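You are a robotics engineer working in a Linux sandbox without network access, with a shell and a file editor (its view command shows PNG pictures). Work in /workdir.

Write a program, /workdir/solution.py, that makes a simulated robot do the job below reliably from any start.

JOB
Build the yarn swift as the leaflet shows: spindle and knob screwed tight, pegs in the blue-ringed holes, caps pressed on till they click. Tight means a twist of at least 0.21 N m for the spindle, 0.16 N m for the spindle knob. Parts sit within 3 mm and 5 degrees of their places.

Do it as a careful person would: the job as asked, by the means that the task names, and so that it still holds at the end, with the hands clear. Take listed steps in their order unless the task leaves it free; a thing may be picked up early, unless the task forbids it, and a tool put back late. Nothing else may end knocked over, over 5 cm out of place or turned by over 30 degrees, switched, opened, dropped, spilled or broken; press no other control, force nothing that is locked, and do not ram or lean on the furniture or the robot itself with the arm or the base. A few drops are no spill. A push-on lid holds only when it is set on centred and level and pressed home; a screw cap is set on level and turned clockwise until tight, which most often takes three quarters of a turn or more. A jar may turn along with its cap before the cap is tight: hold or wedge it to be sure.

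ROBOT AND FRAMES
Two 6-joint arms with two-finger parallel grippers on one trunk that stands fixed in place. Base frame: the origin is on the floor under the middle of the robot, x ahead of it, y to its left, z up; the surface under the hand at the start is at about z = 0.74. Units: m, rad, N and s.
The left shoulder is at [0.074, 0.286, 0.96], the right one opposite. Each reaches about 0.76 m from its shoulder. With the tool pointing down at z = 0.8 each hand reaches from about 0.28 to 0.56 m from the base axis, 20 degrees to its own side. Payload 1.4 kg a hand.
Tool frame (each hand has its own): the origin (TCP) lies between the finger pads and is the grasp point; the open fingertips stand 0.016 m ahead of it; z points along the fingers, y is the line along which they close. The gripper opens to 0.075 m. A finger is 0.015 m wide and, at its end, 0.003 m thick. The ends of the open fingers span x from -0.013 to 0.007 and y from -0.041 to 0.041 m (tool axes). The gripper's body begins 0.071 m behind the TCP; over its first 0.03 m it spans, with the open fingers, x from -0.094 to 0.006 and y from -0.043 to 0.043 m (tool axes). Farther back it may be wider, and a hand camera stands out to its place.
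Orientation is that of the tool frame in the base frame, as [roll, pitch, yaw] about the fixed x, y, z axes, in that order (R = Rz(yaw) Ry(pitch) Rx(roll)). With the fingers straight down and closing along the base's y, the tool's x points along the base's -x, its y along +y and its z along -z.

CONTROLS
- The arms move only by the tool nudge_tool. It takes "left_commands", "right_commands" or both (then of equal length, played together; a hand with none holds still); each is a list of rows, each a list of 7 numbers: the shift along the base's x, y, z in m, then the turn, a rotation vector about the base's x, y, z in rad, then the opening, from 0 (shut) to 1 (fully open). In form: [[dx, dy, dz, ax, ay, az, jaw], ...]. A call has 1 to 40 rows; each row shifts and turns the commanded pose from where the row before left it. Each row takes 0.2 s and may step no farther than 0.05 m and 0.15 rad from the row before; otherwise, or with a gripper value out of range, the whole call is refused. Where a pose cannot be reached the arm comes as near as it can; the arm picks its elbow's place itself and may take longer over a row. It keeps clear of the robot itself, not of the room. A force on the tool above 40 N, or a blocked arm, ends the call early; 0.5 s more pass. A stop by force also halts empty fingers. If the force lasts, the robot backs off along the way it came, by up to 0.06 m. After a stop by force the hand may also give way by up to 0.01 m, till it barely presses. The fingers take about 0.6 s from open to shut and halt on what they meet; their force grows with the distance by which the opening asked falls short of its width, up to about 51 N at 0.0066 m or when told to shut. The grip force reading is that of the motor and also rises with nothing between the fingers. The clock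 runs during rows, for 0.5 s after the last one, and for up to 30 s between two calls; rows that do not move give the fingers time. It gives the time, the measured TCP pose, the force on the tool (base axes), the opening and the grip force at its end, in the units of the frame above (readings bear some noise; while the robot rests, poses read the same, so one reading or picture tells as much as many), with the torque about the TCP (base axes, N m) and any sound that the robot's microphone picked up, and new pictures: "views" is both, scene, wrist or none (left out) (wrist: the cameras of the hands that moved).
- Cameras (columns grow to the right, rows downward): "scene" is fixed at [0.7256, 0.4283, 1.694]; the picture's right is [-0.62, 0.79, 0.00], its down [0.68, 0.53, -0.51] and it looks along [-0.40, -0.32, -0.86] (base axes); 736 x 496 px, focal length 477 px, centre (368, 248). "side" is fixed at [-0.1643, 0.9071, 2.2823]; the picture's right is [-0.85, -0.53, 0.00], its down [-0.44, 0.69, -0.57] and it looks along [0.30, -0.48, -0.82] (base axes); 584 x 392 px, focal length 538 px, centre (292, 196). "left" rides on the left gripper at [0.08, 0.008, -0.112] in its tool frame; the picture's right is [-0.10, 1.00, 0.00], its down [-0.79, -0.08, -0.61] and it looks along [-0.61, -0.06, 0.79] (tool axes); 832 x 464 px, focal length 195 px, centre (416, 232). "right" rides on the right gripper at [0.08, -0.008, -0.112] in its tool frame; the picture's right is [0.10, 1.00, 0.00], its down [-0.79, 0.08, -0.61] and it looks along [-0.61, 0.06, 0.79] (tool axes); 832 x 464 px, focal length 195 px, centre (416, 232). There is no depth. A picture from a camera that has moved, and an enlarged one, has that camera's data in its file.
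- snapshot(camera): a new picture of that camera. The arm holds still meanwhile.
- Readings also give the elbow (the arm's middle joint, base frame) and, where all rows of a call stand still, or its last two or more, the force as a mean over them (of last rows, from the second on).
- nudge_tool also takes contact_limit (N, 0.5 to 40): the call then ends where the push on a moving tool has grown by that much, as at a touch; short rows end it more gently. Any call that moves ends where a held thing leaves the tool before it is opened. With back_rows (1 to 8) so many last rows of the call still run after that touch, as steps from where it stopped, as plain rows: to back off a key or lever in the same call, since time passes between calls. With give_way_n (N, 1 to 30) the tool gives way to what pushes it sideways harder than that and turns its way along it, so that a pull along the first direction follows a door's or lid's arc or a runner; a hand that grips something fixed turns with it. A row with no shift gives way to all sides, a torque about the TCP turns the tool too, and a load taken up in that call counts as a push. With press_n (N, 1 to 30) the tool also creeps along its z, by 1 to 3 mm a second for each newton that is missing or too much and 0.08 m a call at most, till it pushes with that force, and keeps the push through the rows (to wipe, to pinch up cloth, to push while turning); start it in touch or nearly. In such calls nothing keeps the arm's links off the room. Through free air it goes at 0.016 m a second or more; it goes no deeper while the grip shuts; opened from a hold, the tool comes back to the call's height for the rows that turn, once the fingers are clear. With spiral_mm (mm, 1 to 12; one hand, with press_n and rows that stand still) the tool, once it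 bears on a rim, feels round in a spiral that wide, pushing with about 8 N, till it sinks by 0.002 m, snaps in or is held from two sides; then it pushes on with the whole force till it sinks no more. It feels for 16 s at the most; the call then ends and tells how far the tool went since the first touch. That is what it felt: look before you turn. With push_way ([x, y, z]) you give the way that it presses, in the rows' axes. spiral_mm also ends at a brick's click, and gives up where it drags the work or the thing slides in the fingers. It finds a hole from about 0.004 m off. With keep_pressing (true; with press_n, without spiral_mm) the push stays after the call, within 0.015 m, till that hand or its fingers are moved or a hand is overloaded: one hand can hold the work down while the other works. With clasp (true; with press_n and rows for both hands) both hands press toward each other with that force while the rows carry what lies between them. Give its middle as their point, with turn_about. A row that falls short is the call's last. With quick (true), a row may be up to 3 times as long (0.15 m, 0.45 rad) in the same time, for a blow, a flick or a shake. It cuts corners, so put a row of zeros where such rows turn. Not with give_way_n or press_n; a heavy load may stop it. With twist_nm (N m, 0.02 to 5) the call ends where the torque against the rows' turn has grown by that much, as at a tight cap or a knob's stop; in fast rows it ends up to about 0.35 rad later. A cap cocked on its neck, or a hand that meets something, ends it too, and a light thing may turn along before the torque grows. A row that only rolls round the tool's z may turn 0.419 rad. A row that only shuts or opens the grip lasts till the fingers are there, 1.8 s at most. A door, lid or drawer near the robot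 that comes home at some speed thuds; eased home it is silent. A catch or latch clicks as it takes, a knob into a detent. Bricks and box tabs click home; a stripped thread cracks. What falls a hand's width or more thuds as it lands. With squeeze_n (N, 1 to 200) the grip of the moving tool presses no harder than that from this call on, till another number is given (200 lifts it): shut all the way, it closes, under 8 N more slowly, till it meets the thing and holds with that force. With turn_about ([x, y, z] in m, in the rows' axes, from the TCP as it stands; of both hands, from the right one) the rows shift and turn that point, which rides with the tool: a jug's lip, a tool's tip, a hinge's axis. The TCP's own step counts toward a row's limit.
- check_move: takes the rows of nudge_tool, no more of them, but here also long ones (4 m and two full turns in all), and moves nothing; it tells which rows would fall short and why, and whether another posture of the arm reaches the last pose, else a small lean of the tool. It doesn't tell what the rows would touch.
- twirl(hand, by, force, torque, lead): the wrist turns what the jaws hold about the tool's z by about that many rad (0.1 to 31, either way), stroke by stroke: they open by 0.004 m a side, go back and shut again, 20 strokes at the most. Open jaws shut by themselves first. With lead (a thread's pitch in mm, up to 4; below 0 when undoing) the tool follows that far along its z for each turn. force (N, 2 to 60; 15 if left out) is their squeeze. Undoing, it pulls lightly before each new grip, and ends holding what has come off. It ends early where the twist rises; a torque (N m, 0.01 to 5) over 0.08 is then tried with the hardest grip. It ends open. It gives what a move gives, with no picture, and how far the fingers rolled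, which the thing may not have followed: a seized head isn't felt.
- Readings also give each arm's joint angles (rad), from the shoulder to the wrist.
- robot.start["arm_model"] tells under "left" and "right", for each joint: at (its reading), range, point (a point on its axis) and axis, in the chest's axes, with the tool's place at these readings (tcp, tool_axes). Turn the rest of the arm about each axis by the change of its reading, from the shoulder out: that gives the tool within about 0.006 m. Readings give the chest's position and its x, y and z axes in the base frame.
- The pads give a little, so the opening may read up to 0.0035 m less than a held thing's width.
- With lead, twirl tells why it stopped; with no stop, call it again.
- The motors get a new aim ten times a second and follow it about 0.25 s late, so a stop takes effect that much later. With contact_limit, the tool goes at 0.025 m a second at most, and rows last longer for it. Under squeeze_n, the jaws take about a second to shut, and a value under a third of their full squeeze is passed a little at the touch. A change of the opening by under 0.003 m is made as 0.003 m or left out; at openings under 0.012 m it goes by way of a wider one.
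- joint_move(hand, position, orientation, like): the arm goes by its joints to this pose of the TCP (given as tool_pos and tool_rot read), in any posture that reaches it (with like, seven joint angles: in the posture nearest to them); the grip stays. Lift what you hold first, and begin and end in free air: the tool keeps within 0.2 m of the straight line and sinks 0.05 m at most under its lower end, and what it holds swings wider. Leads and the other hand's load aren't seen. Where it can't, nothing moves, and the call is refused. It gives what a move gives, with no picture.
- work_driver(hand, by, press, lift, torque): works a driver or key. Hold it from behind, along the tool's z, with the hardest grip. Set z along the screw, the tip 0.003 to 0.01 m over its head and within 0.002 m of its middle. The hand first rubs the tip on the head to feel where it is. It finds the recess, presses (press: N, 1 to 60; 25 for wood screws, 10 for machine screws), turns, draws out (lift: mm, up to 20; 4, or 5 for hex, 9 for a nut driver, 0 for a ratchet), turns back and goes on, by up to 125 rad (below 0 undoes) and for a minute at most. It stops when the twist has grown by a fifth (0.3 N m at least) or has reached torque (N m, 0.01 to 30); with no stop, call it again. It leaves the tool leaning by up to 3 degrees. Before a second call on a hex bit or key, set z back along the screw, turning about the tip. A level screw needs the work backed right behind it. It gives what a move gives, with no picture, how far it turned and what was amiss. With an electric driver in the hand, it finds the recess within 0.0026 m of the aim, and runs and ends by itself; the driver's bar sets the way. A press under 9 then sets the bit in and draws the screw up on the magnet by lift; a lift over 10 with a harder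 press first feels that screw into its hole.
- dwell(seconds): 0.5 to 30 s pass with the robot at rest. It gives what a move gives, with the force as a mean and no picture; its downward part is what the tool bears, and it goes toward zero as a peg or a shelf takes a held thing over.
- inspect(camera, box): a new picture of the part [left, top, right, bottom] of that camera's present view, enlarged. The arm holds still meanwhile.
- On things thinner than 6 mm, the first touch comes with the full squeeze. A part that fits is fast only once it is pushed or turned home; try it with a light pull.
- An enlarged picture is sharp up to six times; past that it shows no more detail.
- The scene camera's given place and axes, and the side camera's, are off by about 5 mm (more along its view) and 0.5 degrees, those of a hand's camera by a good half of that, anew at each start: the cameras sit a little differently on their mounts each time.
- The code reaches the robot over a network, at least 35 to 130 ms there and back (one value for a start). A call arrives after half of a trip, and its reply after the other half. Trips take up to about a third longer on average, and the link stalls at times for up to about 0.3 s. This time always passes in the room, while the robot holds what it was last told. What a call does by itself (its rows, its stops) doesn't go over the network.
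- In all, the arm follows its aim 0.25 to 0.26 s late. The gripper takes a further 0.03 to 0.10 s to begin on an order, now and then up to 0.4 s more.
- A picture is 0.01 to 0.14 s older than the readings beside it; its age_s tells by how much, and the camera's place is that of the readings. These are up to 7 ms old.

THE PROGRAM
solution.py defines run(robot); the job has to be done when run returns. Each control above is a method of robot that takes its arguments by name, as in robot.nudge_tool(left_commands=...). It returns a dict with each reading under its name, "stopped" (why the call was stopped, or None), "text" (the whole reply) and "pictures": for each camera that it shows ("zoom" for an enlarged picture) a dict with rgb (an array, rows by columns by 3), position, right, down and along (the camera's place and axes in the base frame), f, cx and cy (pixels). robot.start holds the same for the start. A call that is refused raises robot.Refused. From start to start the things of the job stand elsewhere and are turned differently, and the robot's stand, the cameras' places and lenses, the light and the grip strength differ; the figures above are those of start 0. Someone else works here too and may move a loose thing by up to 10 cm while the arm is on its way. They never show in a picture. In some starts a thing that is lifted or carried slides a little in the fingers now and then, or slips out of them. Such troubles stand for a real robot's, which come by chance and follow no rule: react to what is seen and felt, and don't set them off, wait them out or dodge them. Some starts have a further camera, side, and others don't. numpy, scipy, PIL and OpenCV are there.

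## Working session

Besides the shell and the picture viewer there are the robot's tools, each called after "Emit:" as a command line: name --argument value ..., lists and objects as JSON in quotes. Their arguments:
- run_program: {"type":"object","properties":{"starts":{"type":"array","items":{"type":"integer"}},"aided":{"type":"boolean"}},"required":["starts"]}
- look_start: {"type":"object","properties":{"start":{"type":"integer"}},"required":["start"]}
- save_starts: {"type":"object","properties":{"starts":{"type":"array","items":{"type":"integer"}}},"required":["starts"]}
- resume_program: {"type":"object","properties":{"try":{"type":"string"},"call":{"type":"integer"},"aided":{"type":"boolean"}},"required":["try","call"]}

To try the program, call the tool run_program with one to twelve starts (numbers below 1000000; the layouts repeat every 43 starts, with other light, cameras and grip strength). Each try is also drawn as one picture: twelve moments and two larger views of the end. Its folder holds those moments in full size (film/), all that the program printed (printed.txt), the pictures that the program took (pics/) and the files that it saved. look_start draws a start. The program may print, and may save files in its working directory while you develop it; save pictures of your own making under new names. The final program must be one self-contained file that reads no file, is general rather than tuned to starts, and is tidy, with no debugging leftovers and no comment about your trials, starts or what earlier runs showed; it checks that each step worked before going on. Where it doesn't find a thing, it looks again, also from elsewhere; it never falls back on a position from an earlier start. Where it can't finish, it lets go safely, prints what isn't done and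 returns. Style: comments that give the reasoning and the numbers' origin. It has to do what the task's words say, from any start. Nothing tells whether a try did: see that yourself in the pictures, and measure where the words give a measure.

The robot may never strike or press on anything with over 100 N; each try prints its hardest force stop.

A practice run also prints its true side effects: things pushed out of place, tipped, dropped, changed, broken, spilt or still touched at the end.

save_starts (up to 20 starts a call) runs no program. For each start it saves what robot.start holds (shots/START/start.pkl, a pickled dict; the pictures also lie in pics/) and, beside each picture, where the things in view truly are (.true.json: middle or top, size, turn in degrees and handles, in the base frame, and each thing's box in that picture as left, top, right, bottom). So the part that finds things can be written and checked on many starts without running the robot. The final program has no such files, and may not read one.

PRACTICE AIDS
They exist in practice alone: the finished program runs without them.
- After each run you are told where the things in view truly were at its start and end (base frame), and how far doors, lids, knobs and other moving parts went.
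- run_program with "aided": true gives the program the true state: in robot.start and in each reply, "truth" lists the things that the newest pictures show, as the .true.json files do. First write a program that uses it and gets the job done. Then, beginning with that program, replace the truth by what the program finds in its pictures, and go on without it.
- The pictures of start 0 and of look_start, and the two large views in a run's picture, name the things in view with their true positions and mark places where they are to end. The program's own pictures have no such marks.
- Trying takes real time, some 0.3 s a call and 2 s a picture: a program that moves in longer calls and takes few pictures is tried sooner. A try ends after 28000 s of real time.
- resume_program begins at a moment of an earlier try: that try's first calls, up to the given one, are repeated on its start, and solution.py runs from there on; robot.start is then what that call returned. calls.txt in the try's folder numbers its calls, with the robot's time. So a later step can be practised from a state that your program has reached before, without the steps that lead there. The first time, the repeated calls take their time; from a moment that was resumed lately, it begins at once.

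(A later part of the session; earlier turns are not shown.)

```bash
cd /workdir; cat src/g_bench.py src/j_hands.py
```

```text
# ---------------------------------------------------------------- looking and moving about the table

def clearance(movers, obstacle, enough):
    """The least distance between the movers and an obstacle, up to enough."""
    for mover in movers:
        if norm(mover.middle - obstacle.middle) - mover.shape.radius - obstacle.shape.radius < enough:
            T = inv(obstacle.T) @ mover.T
            enough = obstacle.shape.gap(apply(T, mover.shape.points), enough)
            enough = mover.shape.gap(apply(inv(T), obstacle.shape.points), enough) if enough > 0 else enough
    return enough


def room(movers, obstacles, enough):
    for obstacle in obstacles:
        enough = clearance(movers, obstacle, enough)
        if enough <= 0:
            break
    return enough


class Bench:
    """The arms and all that is known of the things on the table."""

    def __init__(self, robot):
        self.robot = robot
        self.left, self.right = self.arms = Arm(robot, "left"), Arm(robot, "right")
        self.stand = Body("stand", STAND, self.left.chest)
        self.cameras = {name: Body(name, T=camera_pose(data), cov=spread(6, 6, 0.6, 0.6))
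                        for name, data in robot.start["pictures"].items()} | {arm.side: arm.camera for arm in self.arms}
        self.frames = {name: Picture(data, self.cameras[name], []) for name, data in robot.start["pictures"].items()}
        self.things = []
        self.random = np.random.default_rng(0)

    def other(self, arm):
        return self.left if arm is self.right else self.right

    def picture(self, name, box=None):
        """A new picture from a hand's camera or a fixed one, whole or of an enlarged part."""
        if box is None:
            data = self.robot.snapshot(camera=name)["pictures"][name]
        else:
            data = self.robot.inspect(camera=name, box=box)["pictures"]["zoom"]
        robot = [self.stand]
        for arm in self.arms:
            robot += arm.outline(arm.q)[:3] if arm.side == name else arm.outline(arm.q)
            if arm.side == name:
                robot[-3].attach(arm.camera)
        return Picture(data, self.cameras[name], robot)

    def obstacles(self, arm, but=()):
        return [body for body in self.things if not any(body.rides_on(gone) for gone in (arm.camera, *but))] + [self.stand]

    def zoom(self, name, points, margin):
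        """An enlarged picture of the points and a margin (m) round them, or None if they are out of view."""
        wide = self.frames[name]
        pixels = wide.project(points)
        border = margin * wide.f / max(0.05, (np.mean(points, 0) - wide.camera.p) @ wide.camera.axis)
        low, high = pixels.min(0) - border, pixels.max(0) + border
        half = wide.size / 2 * np.clip(np.max((high - low) / wide.size), 1 / 6, 1)
        centre = np.clip((low + high) / 2, half, wide.size - half)
        return self.picture(name, [int(v) for v in (*(centre - half), *(centre + half))]) if wide.holds((low + high) / 2) else None

    def share(self, matches, body):
        """The matched share of a body and what can't spin on it; 1 if too little of them is in view to tell."""
        shares, counts = np.array([match for thing, match in matches.items()
                                   if thing is body or (thing.parent is body and thing.shape is not PALE_ARM)]).T
        return shares @ counts / counts.sum() if counts.sum() > (10 if body.shape.is_round else 40) else 1.0

    def reseat(self, arm, pictures, body):
        """Try the ways in which a body may have gone far and still match in part.

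        It may pivot or slide in the fingers, the cross may spin or rock by 4 degrees, and the base may be moved
        along a foot. Another pose is taken only if it matches well, and clearly better than the present one.
        """
        if body is arm.held:
            turns = range(-90, 91, 15) if body.shape.is_round else range(-24, 25, 8)
            slides = [0] if body.shape.radius < 0.05 else [-0.02, 0, 0.02]
            starts = [turned(body.T @ pose((Z if body.shape.is_round else X) * slide), rot(arm.hand.T[:3, 1] * turn * DEG), apply(arm.hand.T, PAD))
                      for turn in turns for slide in slides]
            cov = 4 * body.play
        elif body.shape is PALE_ARM:
            level, cov = flat(body.p, yaw_of(body.T)), spread(0.3, 0.3, 1, 5)
            starts = [level @ pose(R=rot(turn * DEG)) for turn in (*np.outer(range(-45, 46, 9), Z), 4 * X, -4 * X, 4 * Y, -4 * Y)]
        elif body.shape is PALE_FOOT:
            starts, cov = [body.T @ pose(way * slide) for way in (X, Y) for slide in np.arange(-0.1, 0.11, 0.02)], spread(10, 0.3, 0.1, 3)
        else:
            return
        fitted, trials = [thing for thing in self.things if thing.rides_on(body)], []
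        for T in [body.T, *starts]:
            body.put(T, cov)
            matches = fit(pictures, fitted, [body], self.things, (12, 6, 3, 1.5))
            score = sum((share - (0.5 if trials else 0.4)) * count for share, count in matches.values())
            trials.append((score if trials else max(score, 5), body.local))
        body.local = max(trials, key=lambda trial: trial[0])[1]

    def second_view(self, arm, points):
        """The points as the scene camera or the other hand's shows them, placed by what stands round them; or None."""
        robot = [self.stand, *self.left.outline(self.left.q), *self.right.outline(self.right.q)]
        around = np.vstack([points + 0.012 * way for way in (X, -X, Y, -Y, Z, -Z)])

        def worth(name):
            frame = self.frames[name]
            rays = around - frame.camera.p
            seen = (trace(robot, frame.camera.p, unit(rays))[0] > np.linalg.norm(rays, axis=1)) & frame.holds(frame.project(around), 10)
            return seen.mean() * frame.f / norm(rays[0]) * np.sin(angle(rays[0], around[0] - arm.camera.p))

        picture = self.zoom(max(("scene", self.other(arm).side), key=worth), points, 0.06)
        if picture:
            picture.keep().camera.cov = spread(5, 5, 0.3, 0.3)
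            still = [thing for thing in self.things if thing is not arm.held]
            shares, counts = np.array([*fit([picture], still, [picture.camera], self.things, (16, 8, 4, 2)).values()]).T
            picture.camera.cov = spread(5, 5, 0.3, 0.3)
            print(f"<{max(('scene', self.other(arm).side), key=worth)[0]} {shares @ counts / (counts.sum() + 30):.2f}", end=" ")  #dbg
            return picture if shares @ counts > 0.45 * (counts.sum() + 30) else None

    def look(self, arm, at, points):
        """Measure the hand's true pose and these bodies' poses in one fit, with the points enlarged.

        Where a body matches badly, the search is widened. One camera tells a small part's distance only to some
        millimetres, so a second one is asked where parts are to meet. Returns each body's matched share.
        """
        pictures = [self.picture(arm.side), *filter(None, [self.zoom(arm.side, points, 0.03)])]
        former, poor = [body.local for body in at], []
        for reaches in ((6, 3, 1.5, 0.8), (20, 12, 6, 3, 1.5, 0.8)):
            arm.place_bodies()
            for body, local in zip(at, former):
                body.local = local
            for body in at:
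                if body in poor:
                    self.reseat(arm, pictures, body)
                body.cov = body.play
            matches = fit(pictures, self.things, [arm.camera, *at], self.things, reaches)
            shares = {body: self.share(matches, body) for body in at}
            poor = [body for body in at if shares[body] < (0.7 if body is arm.held or body.shape is PALE_FOOT else 0.55)]
            if poor or len(at) == 1: shot(pictures, self.things, self.things, "look")  #dbg
            print(" ".join(f"{b.name} {shares[b]:.2f}/{matches[b][1]}" for b in at if shares[b] < 0.7 or b is arm.held), end=" ")  #dbg
            if not poor:
                break
        if len(at) > 1 and (second := self.second_view(arm, points)):
            before = {b: b.T for b in at}  #dbg
            arm.camera.cov = arm.expected[1]
            for body in at:
                body.cov = body.play
            fit([*pictures, second], self.things, [arm.camera, second.camera, *at], self.things, (10, 5, 2.5, 1.2, 0.8))
            if arm.held: print(off(arm.held.T, before[arm.held]).split(" |")[0] + ")>", end=" ")  #dbg
            pictures.append(second)  #dbg
        if len(at) > 1: shot(pictures, self.things, self.things, "look")  #dbg
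        arm.learn()
        return shares

    def travel(self, arm, goal):
        """Bring the arm to these readings by a way that keeps it and its load 15 mm from all else, or 5 mm at a pinch."""
        obstacles = self.obstacles(arm) + self.other(arm).outline(self.other(arm).q)
        load = [(body.shape, inv(arm.hand.T) @ body.T) for body in self.things if body.rides_on(arm.camera)]
        levers = np.array([0.55, 0.55, 0.45, 0.3, 0.25, 0.25 if load else 0.13])

        def room_at(q, enough):
            movers = arm.outline(q)[:3]
            return room(movers + [Body("load", shape, movers[0].T @ T) for shape, T in load], obstacles, enough)

        def raised(q, height):
            # Where straight up is out of reach, the whole arm is lifted about its shoulder.
            above = np.clip(arm.joints_for(shifted(arm.true_tcp(q), Z * height)), LOWEST + 0.1, HIGHEST - 0.1)
            return above if slack(above) > 0 else q - np.eye(6)[1] * height / levers[1]

        def detours():
            yield []
            for height in (0.03, 0.06, 0.1, 0.15):
                yield [raised(arm.q, height), raised(goal, height)]
            yield [raised(arm.q, 0.06), PARKED * arm.mirror, raised(goal, 0.06)]
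            for _ in range(100):
                heights = self.random.uniform(0, 0.15, 3)
                between = arm.q + (goal - arm.q) * self.random.uniform(0, 1, 6) + self.random.normal(0, 0.2, 6)
                yield [raised(arm.q, heights[0]), raised(between, heights[1]), raised(goal, heights[2])]

        # Where the way begins or ends close to something, the margin starts from there and grows after 4 cm.
        ends = [(q, room_at(q, 0.015) - 2 * MM) for q in (arm.q, goal)]
        for margin, growth in ((0.015, 0.15), (0.009, 0.08), (0.005, 0.03)):
            for vias in detours():
                path = [arm.q, *vias, goal]
                steps = np.vstack([np.linspace(a, b, int(norm((b - a) * levers) / 0.015) + 2) for a, b in zip(path, path[1:])])
                margins = np.min([gap + growth * (np.linalg.norm((steps - q) * levers, axis=1) - 0.04).clip(0) for q, gap in ends], 0)
                if all(slack(q) > -0.04 for q in vias) and all(
                        room_at(steps[i], 0.016) >= min(margins[i], margin) for i in self.random.permutation(len(steps))):
                    # The goal is given twice more, so that the arm has come to rest when it is read.
                    arm.steer(path[1:] + [goal] * 2, 0.8 if load else 1.0)
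                    return
        raise Trouble(f"no free way for the {arm.side} arm")


# ---------------------------------------------------------------- taking, carrying and setting down

def examine(bench, arm, body):
    """Measure a loose part from close by. False if it isn't about where it was thought to be."""
    others = [thing for thing in bench.things if not thing.rides_on(body)]
    pictures = [bench.picture(arm.side)]
    fit(pictures, others, [arm.camera], bench.things, (10, 5, 2.5, 1.2))
    arm.learn()
    near = apply(body.T, body.shape.corners) if body.shape.is_round else body.middle[None]
    pictures += filter(None, [bench.zoom(arm.side, near, 0.02 if body.shape.is_round else 0.06)])
    share, trial = settle(pictures, body.shape, body.T, spread(8, 5, 10, 5), others)
    print(f"examine {body.name} {share:.2f} {off(trial.T, body.T)} tilt {angle(trial.axis, Z) / DEG:.0f}")  #dbg
    shot(pictures, [trial], others + [trial], "ex")  #dbg
    # Steel mirrors the mat and matches poorly, so less will do where the part lies just as was thought.
    if share < (0.35 if norm(trial.middle - body.middle) < 0.005 else 0.5):
        return False
    body.put(trial.T)
    body.play = trial.play
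    return True


def draw_back(arm):
    if norm(arm.q - PARKED * arm.mirror) > 0.05:
        arm.rise(0.05)


def seek(bench, body):
    """Find a part that has moved, with all that rides on it: in what the cameras see now, then in ever more views."""
    print("seek", body.name)  #dbg
    for arm in bench.arms:
        draw_back(arm)
    before, play = body.T, body.play
    riders = [thing for thing in bench.things if thing.rides_on(body) and thing is not body]
    bench.things = [thing for thing in bench.things if not thing.rides_on(body)]
    if body.parent or not riders:
        body.goal = None
    body.attach(None)
    pictures = [bench.picture(arm.side).keep() for arm in bench.arms] + [bench.picture("scene")]
    for least in (0.6, 0.55, 0.45, 0.35):
        if not find_groups(bench, pictures, [[body]], least):
            if riders:
                body.put(nearest_spin(body.shape, body.T, before))
                body.play = play
                bench.things += riders
            return
        for arm in sorted(bench.arms, key=lambda arm: norm(arm.foot[:3, 3] - body.p)):
            park(bench, bench.other(arm))
            pictures += other_views(bench, arm)
    bench.things += [body, *riders]
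    raise Trouble(f"the {body.name} wasn't found")


def square_up(arm):
    """The pads centre and square what they hold: it can only slide between them and turn about their line."""
    body, hand = arm.held, arm.hand.T
    across, pad = hand[:3, 1], apply(hand, PAD)
    if body.shape.is_round:
        turn = swing(body.axis, body.axis - across * (across @ body.axis))
    else:
        turn = swing(max((*body.T[:3, 1:3].T, *-body.T[:3, 1:3].T), key=lambda face: face @ across), across)
    T = turned(body.T, turn, pad)
    body.put(shifted(T, across * (across @ (pad - apply(T, body.shape.solids[0].middle)))))
    axes, lever = arm.hand.local[:3, :3], body.local[:3, 3] - apply(arm.hand.local, PAD)
    carry = np.block([[axes, np.cross(axes.T, lever).T], [np.zeros((3, 3)), axes]])
    body.play = carry @ np.diag([2.5 * MM, 1 * MM, 2.5 * MM, 0.6 * DEG, 3 * DEG, 0.6 * DEG]) ** 2 @ carry.T


def look_in_hand(bench, arm, also=(), points=None):
    """Measure how the held part lies in the fingers, and where these other bodies are."""
    body = arm.held
    square_up(arm)
    before = body.local  #dbg
    shares = bench.look(arm, [body, *also], body.middle[None] if points is None else points)
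    print(f"in hand {off(body.local, before)}", end=" ")  #dbg
    return shares


def grip(bench, plan):
    """Close the fingers on the part. Returns the arm that holds it, or None if it lay otherwise than was thought."""
    body = plan.body
    arm, hand, opening = plan.first_grip()
    hold = inv(body.T) @ hand
    park(bench, bench.other(arm))
    arm.opening = opening
    bench.travel(arm, arm.joints_for(backed_off(hand, 0.05)))
    for height in (0.022, 0):
        before = body.T
        if not examine(bench, arm, body):
            raise Lost(body)
        body.put(nearest_spin(body.shape, body.T, before))
        hand = body.T @ hold
        stance = plan.stances(arm, hand[None, None], 0, [hold], height + 0.02, ((opening - width_of(body.shape, hold)) / 2,))
        if norm(body.middle - apply(before, body.shape.middle)) > 0.015 or stance.best()[0] == np.inf:
            return None
        arm.line(backed_off(hand, height))
    if 1 * MM < norm(arm.hand.p - hand[:3, 3]) < 7 * MM:
        arm.line(hand)
    print(f"at grip {off(arm.hand.T, hand)}", end=" ")  #dbg
    if norm(arm.hand.p - hand[:3, 3]) < 5 * MM:
        arm.jaws(0)
    print(f"width {arm.width / MM:.1f}")  #dbg
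    if arm.opening or abs(arm.width - width_of(body.shape, hold)) > 0.005:
        arm.mishaps.append(arm.joints_for(hand))
        arm.jaws(opening)
        arm.rise(0.05)
        return None
    body.attach(arm.camera)
    arm.held = body
    square_up(arm)
    return arm


def let_go(arm, target=None):
    """Open the jaws and rise clear. The part now lies loose, or rides on the target."""
    body, side = arm.held, arm.width
    body.attach(target)
    arm.held = None
    arm.jaws(side + 0.01)
    top = apply(body.T, body.shape.corners)[:, 2].max()
    arm.rise(np.clip(top - arm.hand.p[2] + 0.03, 0.04, 0.07))


def set_down(bench, arm, hand):
    """Stand the held part on the table, with the hand at this pose."""
    body = arm.held
    bench.travel(arm, arm.joints_for(shifted(hand, Z * 0.03)))
    look_in_hand(bench, arm)
    T = hand @ inv(arm.grasp)
    if not body.shape.is_round and angle(T[:3, 2], Z) < 20 * DEG:
        hand = turned(hand, swing(T[:3, 2], Z), T[:3, 3])
    corners = np.vstack([apply(hand @ inv(arm.grasp), body.shape.corners), apply(hand, arm.hand.shape.corners) - Z * MM])
    hand = shifted(hand, Z * (TABLE_TOP - corners[:, 2].min()))
    arm.line(shifted(hand, Z * 0.006))
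    for press in (0.7, 2, 3.5):
        arm.line(hand, 0.15, press)
        if arm.hand.p[2] < hand[2, 3] + 1.5 * MM:
            break
    print(f"set down {off(arm.hand.T, hand)}")  #dbg
    let_go(arm)
    if angle(body.axis, Z) < 48 * DEG:
        body.put(pose([*body.p[:2], TABLE_TOP], swing(body.axis, Z) @ body.T[:3, :3]))


def clear_hands(bench):
    """Set down what the hands hold, and fold the arms out of the way."""
    for arm in bench.arms:
        draw_back(arm)
        if arm.held:
            set_down(bench, arm, Plan(bench, arm.held, Goal(bench.things[0], np.eye(4))).any_stop(arm))
    for arm in bench.arms:
        park(bench, arm)


def fetch(bench, body, goal):
    """Bring the part to just above its goal, from wherever it is. Returns the arm that holds it."""
    if any(arm.held not in (None, body) for arm in bench.arms):
        clear_hands(bench)
    plan = Plan(bench, body, goal)
    for _ in range(12):
        arm = next((arm for arm in bench.arms if arm.held is body), None) or grip(bench, plan)
        if arm:
            arm.rise(0.05)
            look_in_hand(bench, arm)
            hand, at_goal = plan.next_place(arm)
            if at_goal:
                bench.travel(arm, arm.joints_for(shifted(hand, Z * (goal.entry + 0.015))))
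                return arm
            set_down(bench, arm, hand)
    raise Trouble(f"the {body.name} couldn't be brought to its place")
```

```bash
cd /workdir; cat src/b_shapes.py src/c_vision.py
```

```text
# ---------------------------------------------------------------- shapes
# All sizes are in mm and were measured in enlarged pictures of the parts.

# Each colour as log brightness against the table's mat, log(red / green) and log(green / blue).
COLOURS = {
    "mat": (0.0, -0.09, 0.2), "pale": (0.05, 0.16, 0.34), "dark": (-0.45, 0.22, 0.21),
    "grey": (0.05, -0.02, 0.02), "black": (-0.8, 0.01, 0.03), "steel": (0.1, 0.01, 0.03),
    "white": (0.33, 0.01, 0.03), "teal": (-0.1, -0.62, 0.01), "hole": (-1.3, 0.2, 0.2),
    "red": (-0.2, 0.53, 0.12), "blue": (-0.04, -0.15, -0.23), "yellow": (0.13, 0.03, 0.44),
    "paper": (0.25, 0.04, 0.09),
}
COLOUR = {name: i for i, name in enumerate(COLOURS)}
PALETTE = np.array(list(COLOURS.values()))


class Solid:
    """A convex piece of one colour: its faces as planes, its edges with the faces that meet there."""

    def __init__(self, corners, colour):
        self.corners = np.asarray(corners, float) * MM
        self.colour = COLOUR.get(colour, -1)
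        hull = ConvexHull(self.corners)
        _, first, face = np.unique(hull.equations.round(6) + 0.0, axis=0, return_index=True, return_inverse=True)
        self.planes = hull.equations[first]
        edges = [(*np.delete(triangle, k), face[i], face[j])
                 for i, triangle in enumerate(hull.simplices)
                 for k, j in enumerate(hull.neighbors[i]) if i < j and face[i] != face[j]]
        a, b, self.face_a, self.face_b = np.array(edges).T
        self.starts, self.ends = self.corners[a], self.corners[b]
        self.sharp = np.sum(self.planes[self.face_a, :3] * self.planes[self.face_b, :3], 1) < np.cos(50 * DEG)
        self.middle = (self.corners.min(0) + self.corners.max(0)) / 2
        self.radius = np.linalg.norm(self.corners - self.middle, axis=1).max()

    def height(self, points):
        """How far the points lie outside each face's plane."""
        return points @ self.planes[:, :3].T + self.planes[:, 3]

    def hit(self, eye, rays):
        """How far along each unit ray the solid begins (inf for a miss), and on which face."""
        rate = rays @ self.planes[:, :3].T
        t = -self.height(eye) / np.where(np.abs(rate) < 1e-9, 1e-9, rate)
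        entry = np.where(rate < 0, t, -np.inf)
        near = entry.max(1)
        met = (near > 0) & (near < np.where(rate >= 0, t, np.inf).min(1))
        return np.where(met, near, np.inf), entry.argmax(1)


def box(xs, ys, zs, colour):
    return Solid(list(itertools.product(xs, ys, zs)), colour)


def lathe(profile, colour, sides=32):
    """A turned piece about z from its (radius, height) profile."""
    turn = np.arange(sides) * 2 * np.pi / sides
    return Solid([(r * np.cos(a), r * np.sin(a), z) for r, z in profile for a in turn], colour)


def rod(radius, z0, z1, colour, sides=32):
    return lathe([(radius, z0), (radius, z1)], colour, sides)


class Shape:
    """Solids, and circles on them: (x, z, radius, +1 if seen from above else -1, inner, outer colour)."""

    def __init__(self, solids, circles=(), is_round=False, weight=0.0):
        self.solids, self.circles, self.is_round, self.weight = solids, circles, is_round, weight
        self.corners = np.vstack([solid.corners for solid in solids])
        self.low, self.high = self.corners.min(0), self.corners.max(0)
        self.middle = (self.low + self.high) / 2
        self.radius = np.linalg.norm(self.corners - self.middle, axis=1).max()

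    def points(self):
        """Points on the edges, some 6 mm apart, to test for contact with."""
        points = np.vstack([np.linspace(a, b, int(norm(b - a) / 0.006) + 2)
                            for solid in self.solids for a, b in zip(solid.starts, solid.ends)])
        points = np.vstack([self.corners, points])
        return points[np.unique(np.round(points / 0.004), axis=0, return_index=True)[1]]

    def filling(self):
        """Points spread evenly through the shape, and their colours."""
        points = np.random.default_rng(0).uniform(self.low, self.high, (20000, 3))
        inside = np.array([(solid.height(points).max(1) < 0) & (solid.colour >= 0) for solid in self.solids])
        chosen = np.flatnonzero(inside.any(0))[:int(np.clip(self.radius / MM * 1.5, 80, 1000))]
        return points[chosen], np.array([solid.colour for solid in self.solids])[inside.argmax(0)[chosen]]

    def bulk(self):
        """The middle of what has the main colour."""
        points, colours = self.filling
        return points[colours == np.bincount(colours).argmax()].mean(0)

    def gap(self, points, enough):
        """The least distance of the points from the shape, up to enough; a little short beside its edges."""
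        points = points[np.all((points > self.low - enough) & (points < self.high + enough), 1)]
        return min([enough] + [solid.height(points).max(1).min() for solid in self.solids if len(points)])


def lapped_bar(length, width, height, colour, notch_up, hole=0.0, rings=False, extra=()):
    """A bar along x, its origin under its middle. The half-lap notch has 0.4 mm of play a side."""
    ys, notch = (-width / 2, width / 2), width / 2 + 0.4
    web = (0, height / 2) if notch_up else (height / 2, height)
    solids = [box((-length / 2, -notch), ys, (0, height), colour), box((notch, length / 2), ys, (0, height), colour),
              box((-notch, notch), ys, web, colour), *extra]
    circles = [(0, web[1], hole, 1, "hole", colour)] if hole else []
    if rings:
        for side, (x, ring) in itertools.product((-1, 1), ((90, "white"), (120, "yellow"), (150, "blue"), (180, "red"))):
            circles += [(side * x, height, 9.6, 1, ring, colour), (side * x, height, 4.4, 1, "hole", ring)]
    return Shape(solids, circles, weight=1.5)


PALE_FOOT = lapped_bar(280, 40, 24, "pale", True, extra=[rod(3.8, 12, 38, "steel", 16)])
DARK_FOOT = lapped_bar(280, 40, 24, "dark", False, hole=4.6)
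PALE_ARM = lapped_bar(400, 36, 20, "pale", True, hole=6.6, rings=True)
DARK_ARM = lapped_bar(400, 36, 20, "dark", False, hole=6.6, rings=True)
BLUE_HOLES = np.array([(-150, 0, 6), (150, 0, 6)]) * MM
SPINDLE = Shape([lathe([(14.6, 0), (15.7, 1.1), (15.7, 18)], "black"), lathe([(6, 18), (6, 49.8), (4.8, 51)], "steel", 24),
                 lathe([(3.9, 51), (3.9, 61.8), (2.7, 63)], "steel", 16)], is_round=True)
BUSH = Shape([rod(22, 0, 12, "white", 48)], [(0, 12, 6.4, 1, "grey", "white")], is_round=True)
KNOB = Shape([rod(11, 0, 8, "black"), lathe([(17.9, 8), (17.9, 21.2), (16.7, 22)], "black", 10)], is_round=True)
PEG = Shape([lathe([(2.5, 0), (4, 1.5), (4, 14)], "pale", 16), rod(7.8, 14, 109, "pale", 24),
             lathe([(4, 109), (4, 115.8), (2.8, 117)], "pale", 16)], is_round=True)
TENON = 14 * MM
CAP = Shape([lathe([(15, 0), (15, 14), (11, 17.5), (5, 19.6)], "teal")], is_round=True)
RACK = Shape([box((-140, 140), (-100, 100), (0, 8), "grey"), box((90, 130), (-100, 100), (8, 24), "grey")])
RACK_PLATE = 8 * MM
RACK_HOLES = np.array([(110, y, 10) for y in (-75, -25, 25, 75)]) * MM
FULL_RACK = Shape(RACK.solids + [Solid((solid.corners + hole) / MM, "pale") for hole in RACK_HOLES for solid in PEG.solids[1:2]])
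REST = Shape([box((-110, 110), (-100, 100), (0, 6), "grey"), box((-98, -82), (-100, 100), (6, 16), "grey"),
              box((82, 98), (-100, 100), (6, 16), "grey")])
TABLE = Shape([box((-386, 386), (-626, 626), (-20, 0), "mat"), box((-398, 398), (-638, 638), (-20, -0.3), "pale")])
LEAFLET = Shape([Solid([(x + back, y, z) for x, z in ((0, 0), (150, 262)) for back in (0, 5) for y in (-210, 210)], "paper"),
                 Solid([(x, y, z) for x, z in ((10, 0), (195, 0), (130, 210)) for y in (-205, 205)], None)])


# The point between the pads, 7.5 mm short of the fingertips, that is brought onto a part's axis.
PAD = np.array([-1, 0, 7]) * MM


@functools.cache
def hand_shape(opening_mm):
    """Fingers, body and camera in the tool frame. A finger is a wedge: (z, back x, front x, thickness)."""
    cuts = ((14.5, -6, 5, 3), (-13, -26, 6, 7.5), (-45, -46, 7, 23), (-72, -90, 8, 24))
    solids = [Solid([(x, side * (opening_mm / 2 + y), z) for z, back, front, thick in pair
                     for x in (back, front) for y in (0, thick)], "black")
              for side in (-1, 1) for pair in zip(cuts, cuts[1:])]
    return Shape(solids + [box((-94, 7), (-46, 46), (-90, -66), "black"), box((-77, -11), (-33, 33), (-200, -90), None),
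                           box((66, 94), (-21, 21), (-128, -100), None), box((-11, 80), (-15, 15), (-160, -115), None)])


# The arm's links and the robot's stand, a little larger than they look; check_move gave the stand's extent.
LINK_SHAPES = [Shape([rod(45, -30, 294, None, 8)]), Shape([rod(52, -30, 282, None, 8)]),
               Shape([box((-38, 38), (-45, 45), (-35, 107), None), box((-100, -38), (-36, 36), (35, 108), None)])]
STAND = Shape([box((-150, 168), (-460, 460), (-190, -103), None), box((-60, 50), (-60, 60), (-103, 500), None),
               *(box((10, 110), (y - 50, y + 50), (-103, 40), None) for y in (-300, 300))])


# ---------------------------------------------------------------- pictures and model fitting

class Body:
    """A rigid thing and its pose in its parent's frame (the base frame if there is none).

    cov tells how sure that pose is, and play how far it may have changed by the next look.
    A part that is built in has the goal that it fills.
    """

    def __init__(self, name, shape=None, T=None, parent=None, cov=None):
        self.name, self.shape, self.parent = name, shape, parent
        self.local = np.eye(4) if T is None else T
        self.cov = self.play = cov
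        self.goal = None

    @property
    def T(self):
        return self.local if self.parent is None else self.parent.T @ self.local

    @property
    def p(self):
        return self.T[:3, 3]

    @property
    def axis(self):
        return self.T[:3, 2]

    @property
    def middle(self):
        return apply(self.T, self.shape.middle)

    def put(self, T, cov=None):
        self.local = T if self.parent is None else inv(self.parent.T) @ T
        self.cov = self.cov if cov is None else cov

    def attach(self, parent):
        T, self.parent = self.T, parent
        self.put(T)

    def rides_on(self, other):
        return self is other or (self.parent is not None and self.parent.rides_on(other))


class Picture:
    """A picture, the body of its camera (x right, y down, z along the view) and the robot's bodies in its way."""

    def __init__(self, data, camera, robot):
        self.rgb = np.array(data["rgb"], np.float32)
        # In bright light pale wood's red is cut off at 255; it is put back as 1.17 times its green.
        red, green, blue = np.moveaxis(self.rgb, -1, 0)
        np.maximum(red, 1.17 * green, out=red, where=(red > 248) & (blue < 0.83 * green))
        self.camera, self.robot = camera, robot
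        self.f, self.centre = data["f"], np.array([data["cx"], data["cy"]])
        self.size = np.array(self.rgb.shape[1::-1])

    def keep(self):
        """Part the picture from its camera, so that it stays good when the hand moves on."""
        old = self.camera
        self.camera = Body("still", T=old.T, cov=old.cov)
        self.robot = [Body(body.name, body.shape, body.local, body.parent and self.camera) for body in self.robot]
        return self

    def project(self, points):
        seen = apply(inv(self.camera.T), points)
        return self.centre + self.f * seen[..., :2] / np.maximum(seen[..., 2:], 1e-4)

    def rays(self, pixels):
        ahead = (np.asarray(pixels, float) - self.centre) / self.f
        return unit(np.concatenate([ahead, np.ones_like(ahead[..., :1])], -1)) @ self.camera.T[:3, :3].T

    def on_plane(self, pixels, z):
        rays, eye = self.rays(pixels), self.camera.p
        return eye + rays * (z - eye[2]) / np.minimum(rays[..., 2:], -1e-3)

    def holds(self, pixels, margin=2):
        return np.all((pixels > margin) & (pixels < self.size - margin), -1)

    def sample(self, pixels):
        grid = (pixels - 0.5).astype(np.float32)
        return cv2.remap(self.rgb, grid[..., 0], grid[..., 1], cv2.INTER_LINEAR, borderMode=cv2.BORDER_REPLICATE)


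def tones_of(rgb):
    """Colours as in COLOURS. The 10 added levels keep dark grain from counting."""
    r, g, b = np.moveaxis(np.log(rgb + 10), -1, 0)
    return np.stack([(r + g + b) / 3, r - g, g - b], -1)


def camera_pose(data):
    axes = np.array([data["right"], data["down"], data["along"]]).T
    return pose(data["position"], Rotation.from_matrix(axes).as_matrix())


def trace(bodies, eye, rays):
    """What each ray meets first: distance, body and solid (by index), colour (each -1 for none), face normal."""
    distance, normal = np.full(len(rays), np.inf), np.zeros((len(rays), 3))
    owner, piece, colour = np.full((3, len(rays)), -1)
    for index, body in enumerate(bodies):
        T = body.T
        start, ways = apply(inv(T), eye), rays @ T[:3, :3]
        for number, solid in enumerate(body.shape.solids):
            to = solid.middle - start
            near = np.flatnonzero((to @ to - np.maximum(ways @ to, 0) ** 2 < solid.radius ** 2)
                                  | (to @ to < solid.radius ** 2))
            if len(near):
                t, face = solid.hit(start, ways[near])
                first = t < distance[near]
                near = near[first]
                distance[near], owner[near], piece[near], colour[near] = t[first], index, number, solid.colour
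                normal[near] = solid.planes[face[first], :3] @ T[:3, :3].T
    return distance, owner, piece, colour, normal


def edge_points(shape, eye, spacing):
    """Points along the edges that face an eye: place, direction, and (solid, -1, -1) or a circle's (-1, colours)."""
    points, ways, kinds = [], [], []
    for number, solid in enumerate(shape.solids):
        facing = solid.height(eye) > 0
        a, b = facing[solid.face_a], facing[solid.face_b]
        shown = np.flatnonzero((a != b) | (a & solid.sharp))
        if not len(shown):
            continue
        spans = solid.ends[shown] - solid.starts[shown]
        lengths = np.linalg.norm(spans, axis=1)
        ends = np.cumsum(lengths)
        at = np.arange(spacing / 2, ends[-1], spacing)
        edge = np.searchsorted(ends, at)
        points.append(solid.ends[shown][edge] - spans[edge] * ((ends[edge] - at) / lengths[edge])[:, None])
        ways.append(unit(spans[edge]))
        kinds.append(np.tile([number, -1, -1], (len(at), 1)))
    for x, z, radius, side, inner, outer in shape.circles:
        if (eye[2] - z * MM) * side > 0:
            turn = np.linspace(0, 2 * np.pi, max(8, int(2 * np.pi * radius * MM / spacing)), endpoint=False)
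            out = np.c_[np.cos(turn), np.sin(turn), 0 * turn]
            points.append((np.array([x, 0, z]) + radius * out) * MM)
            ways.append(np.cross(Z * side, out))
            kinds.append(np.tile([-1, COLOUR[inner], COLOUR[outer]], (len(turn), 1)))
    return np.vstack(points), np.vstack(ways), np.vstack(kinds)


class Edges:
    """The edges of one body that a picture should show, and where along their normals they are found."""

    def __init__(self, picture, body, bodies):
        self.picture, self.body = picture, body
        T, eye = body.T, picture.camera.p
        size = body.shape.radius
        spacing = max(3 * norm(body.middle - eye) / picture.f, size / 25 if size < 0.1 else size / 50)
        local, ways, kinds = edge_points(body.shape, apply(inv(T), eye), spacing)
        points = apply(T, local)
        pixels = picture.project(points)
        along = picture.project(points + 0.1 * MM * ways @ T[:3, :3].T) - pixels
        keep = picture.holds(pixels, 5) & ((points - eye) @ picture.camera.axis > 0.02)
        local, points, pixels, kinds = local[keep], points[keep], pixels[keep], kinds[keep]
        normals = unit(along[keep])[:, ::-1] * [-1, 1]
        distance = np.linalg.norm(points - eye, axis=1)
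        scale = picture.f / ((points - eye) @ picture.camera.axis)

        # A ray on either side of an edge tells what lies there, and whether something hides the edge.
        aside = normals * np.maximum(1.0, 0.5 * MM * scale)[:, None]
        both = trace(bodies + picture.robot, eye, picture.rays(np.vstack([pixels - aside, pixels + aside])))
        depth, owner, piece, colour, face = (np.stack(np.split(value, 2), 1) for value in both)
        own, circle = owner == bodies.index(body), kinds[:, 0] < 0
        itself = own & ((piece == kinds[:, :1]) | circle[:, None])
        beyond = depth - distance[:, None]
        hidden = (~itself & (beyond < -2 * MM)).any(1) | (circle & (beyond < -5 * MM).any(1))
        seamless = ((colour[:, 0] == colour[:, 1]) & (np.abs(beyond) < 5 * MM).all(1)
                    & (np.sum(face[:, 0] * face[:, 1], 1) > 0.8))
        keep = ~hidden & np.where(circle, own.all(1), itself.any(1) & ~seamless)
        colour = np.where(circle[:, None], kinds[:, 1:], colour)
        keep &= (colour >= 0).all(1)
        self.local, self.normals, self.colours, self.scale = local[keep], normals[keep], colour[keep], scale[keep]
        self.crease = self.colours[:, 0] == self.colours[:, 1]
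        self.found, self.weight = pixels[keep], np.zeros(keep.sum())

    def search(self, reach):
        """Take the best step between the two expected colours within reach (m) of each edge point."""
        if not len(self.local):
            return
        picture = self.picture
        pixels = picture.project(apply(self.body.T, self.local))
        limit = np.clip(reach * self.scale, 2.5, 60)
        stride = np.maximum(0.7, limit / 16)[:, None]
        offsets = np.arange(-22, 23) * stride
        line = pixels[:, None] + offsets[..., None] * self.normals[:, None]
        beside = self.normals[:, None, ::-1] * [-1, 1] * np.maximum(1.0, 0.3 * MM * self.scale)[:, None, None]
        tones = tones_of(np.mean([picture.sample(line + k * beside) for k in (-1, 0, 1)], 0))
        before = (tones[:, 1:-7] + tones[:, 2:-6]) / 2
        after = (tones[:, 6:-2] + tones[:, 7:-1]) / 2
        offsets = offsets[:, 4:-4]

        # Shade changes brightness much and hue little, so hue counts threefold.
        weights = np.array([1, 3, 3])
        step = (after - before) * weights
        slope = np.sum((tones[:, 5:-3] - tones[:, 3:-5]) * weights * unit(step), -1)
        expected = PALETTE[self.colours][:, None]
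        leeway = 0.06 + 0.3 * np.abs(expected[..., 1:])
        misfit = np.sum(((np.stack([before, after], 2)[..., 1:] - expected[..., 1:]) / leeway) ** 2, (2, 3))
        misfit += ((step[..., 0] - expected[..., 1, 0] + expected[..., 0, 0]) / 0.5) ** 2
        strength = np.linalg.norm(step, axis=-1)
        score = strength ** 2 / (strength ** 2 + 0.15 ** 2) / (1 + misfit / 6) ** 2
        peak = (slope >= np.roll(slope, 1, 1)) & (slope >= np.roll(slope, -1, 1)) & (slope > 0.04)
        score *= peak & (np.abs(offsets) <= limit[:, None]) & picture.holds(line[:, 4:-4], 3)
        best = np.argmax(score * np.sqrt(np.minimum(slope, 0.6).clip(0)) * np.exp(-0.7 * (offsets / limit[:, None]) ** 2), 1)
        best = best.clip(1, offsets.shape[1] - 2)
        rows = np.arange(len(best))
        low, top, high = (slope[rows, best + k] for k in (-1, 0, 1))
        between = np.clip(0.5 * (low - high) / np.minimum(low - 2 * top + high, -1e-6), -0.5, 0.5)
        self.found = pixels + self.normals * (offsets[rows, best] + between * stride[:, 0])[:, None]
        self.weight = score[rows, best] * np.where(self.crease, 0.5, 1.0)

    def misses(self):
        """How far each edge lies from where it was found (m, across the view), and how that grows as it moves."""
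        picture = self.picture
        points = apply(self.body.T, self.local)
        camera = picture.camera.T
        seen = apply(inv(camera), points)
        pixels = picture.centre + picture.f * seen[:, :2] / seen[:, 2:]
        slant = -np.sum(self.normals * seen[:, :2], 1) / seen[:, 2]
        rate = np.c_[self.normals, slant] @ camera[:3, :3].T
        return points, np.sum((pixels - self.found) * self.normals, 1) / self.scale, rate

    def matched(self):
        """For each edge between two colours, whether it was found where the model has it."""
        tolerance = 0.5 * MM + 0.8 / self.scale
        return ((np.abs(self.misses()[1]) < tolerance) & (self.weight > 0.1))[~self.crease]


def spin_of(body):
    """The part of a step that turns a body about its own axis, as a matrix."""
    way = np.r_[0, 0, 0, body.local[:3, 2]]
    return np.outer(way, way)


def fit(pictures, fitted, free, bodies, reaches):
    """Move the free bodies (parts, hands, cameras) till the fitted ones' edges lie on the pictures' edges.

    Each free body is held to its former pose by its covariance, which is then replaced by the new one.
    The search narrows through the given reaches (mm). Returns each fitted body's matched share and count.
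    """
    former = [body.T if body.parent is None else body.local for body in free]
    # The knob's ten corners show its spin, which may be any; other round parts show none, so theirs is held fast.
    priors = [np.linalg.inv(body.cov + 0.1 * spin_of(body) * (body.shape is KNOB)) for body in free]
    for reach in reaches:
        seen = [Edges(picture, body, bodies) for picture in pictures for body in fitted]
        seen = [edges for edges in seen if len(edges.local)]
        for edges in seen:
            edges.search(reach * MM)
        for width in (0.6, 0.35, 0.25):
            H, g = np.zeros((6 * len(free),) * 2), np.zeros(6 * len(free))
            for edges in seen:
                points, miss, rate = edges.misses()
                # An edge is good to 0.3 px and 0.15 mm; beyond some 30 points of a body, errors are shared.
                noise = np.hypot(0.3 / edges.scale, 0.15 * MM)
                scatter = np.maximum(noise, 0.25 * reach * MM)
                weight = edges.weight / (1 + (miss / np.maximum(2 * noise, width * reach * MM)) ** 2) ** 2
                weight /= scatter ** 2 * max(1, len(miss) / 30)
                J = np.zeros((len(miss), 6 * len(free)))
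                for i, body in enumerate(free):
                    sign = int(edges.body.rides_on(body)) - int(edges.picture.camera.rides_on(body))
                    if sign:
                        axes = np.eye(3) if body.parent is None else body.parent.T[:3, :3]
                        J[:, 6 * i:6 * i + 6] = sign * np.c_[rate @ axes, np.cross(points - body.p, rate) @ axes]
                H += J.T @ (J * weight[:, None])
                g += J.T @ (weight * miss)
            for i, body in enumerate(free):
                block = slice(6 * i, 6 * i + 6)
                H[block, block] += priors[i]
                g[block] += priors[i] @ step_between(former[i], body.local)
                if body.shape is not None and body.shape.is_round and body.shape is not KNOB:
                    H[block, block] += 1e4 * spin_of(body)
            cov = np.linalg.inv(H)
            for body, step in zip(free, (-cov @ g).reshape(-1, 6)):
                body.local = stepped(body.local, step)
    for i, body in enumerate(free):
        body.cov = cov[6 * i:6 * i + 6, 6 * i:6 * i + 6]
    matches = {body: np.concatenate([edges.matched() for edges in seen if edges.body is body] + [[]]) for body in fitted}
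    return {body: (match.mean() if len(match) else 0.0, len(match)) for body, match in matches.items()}
```

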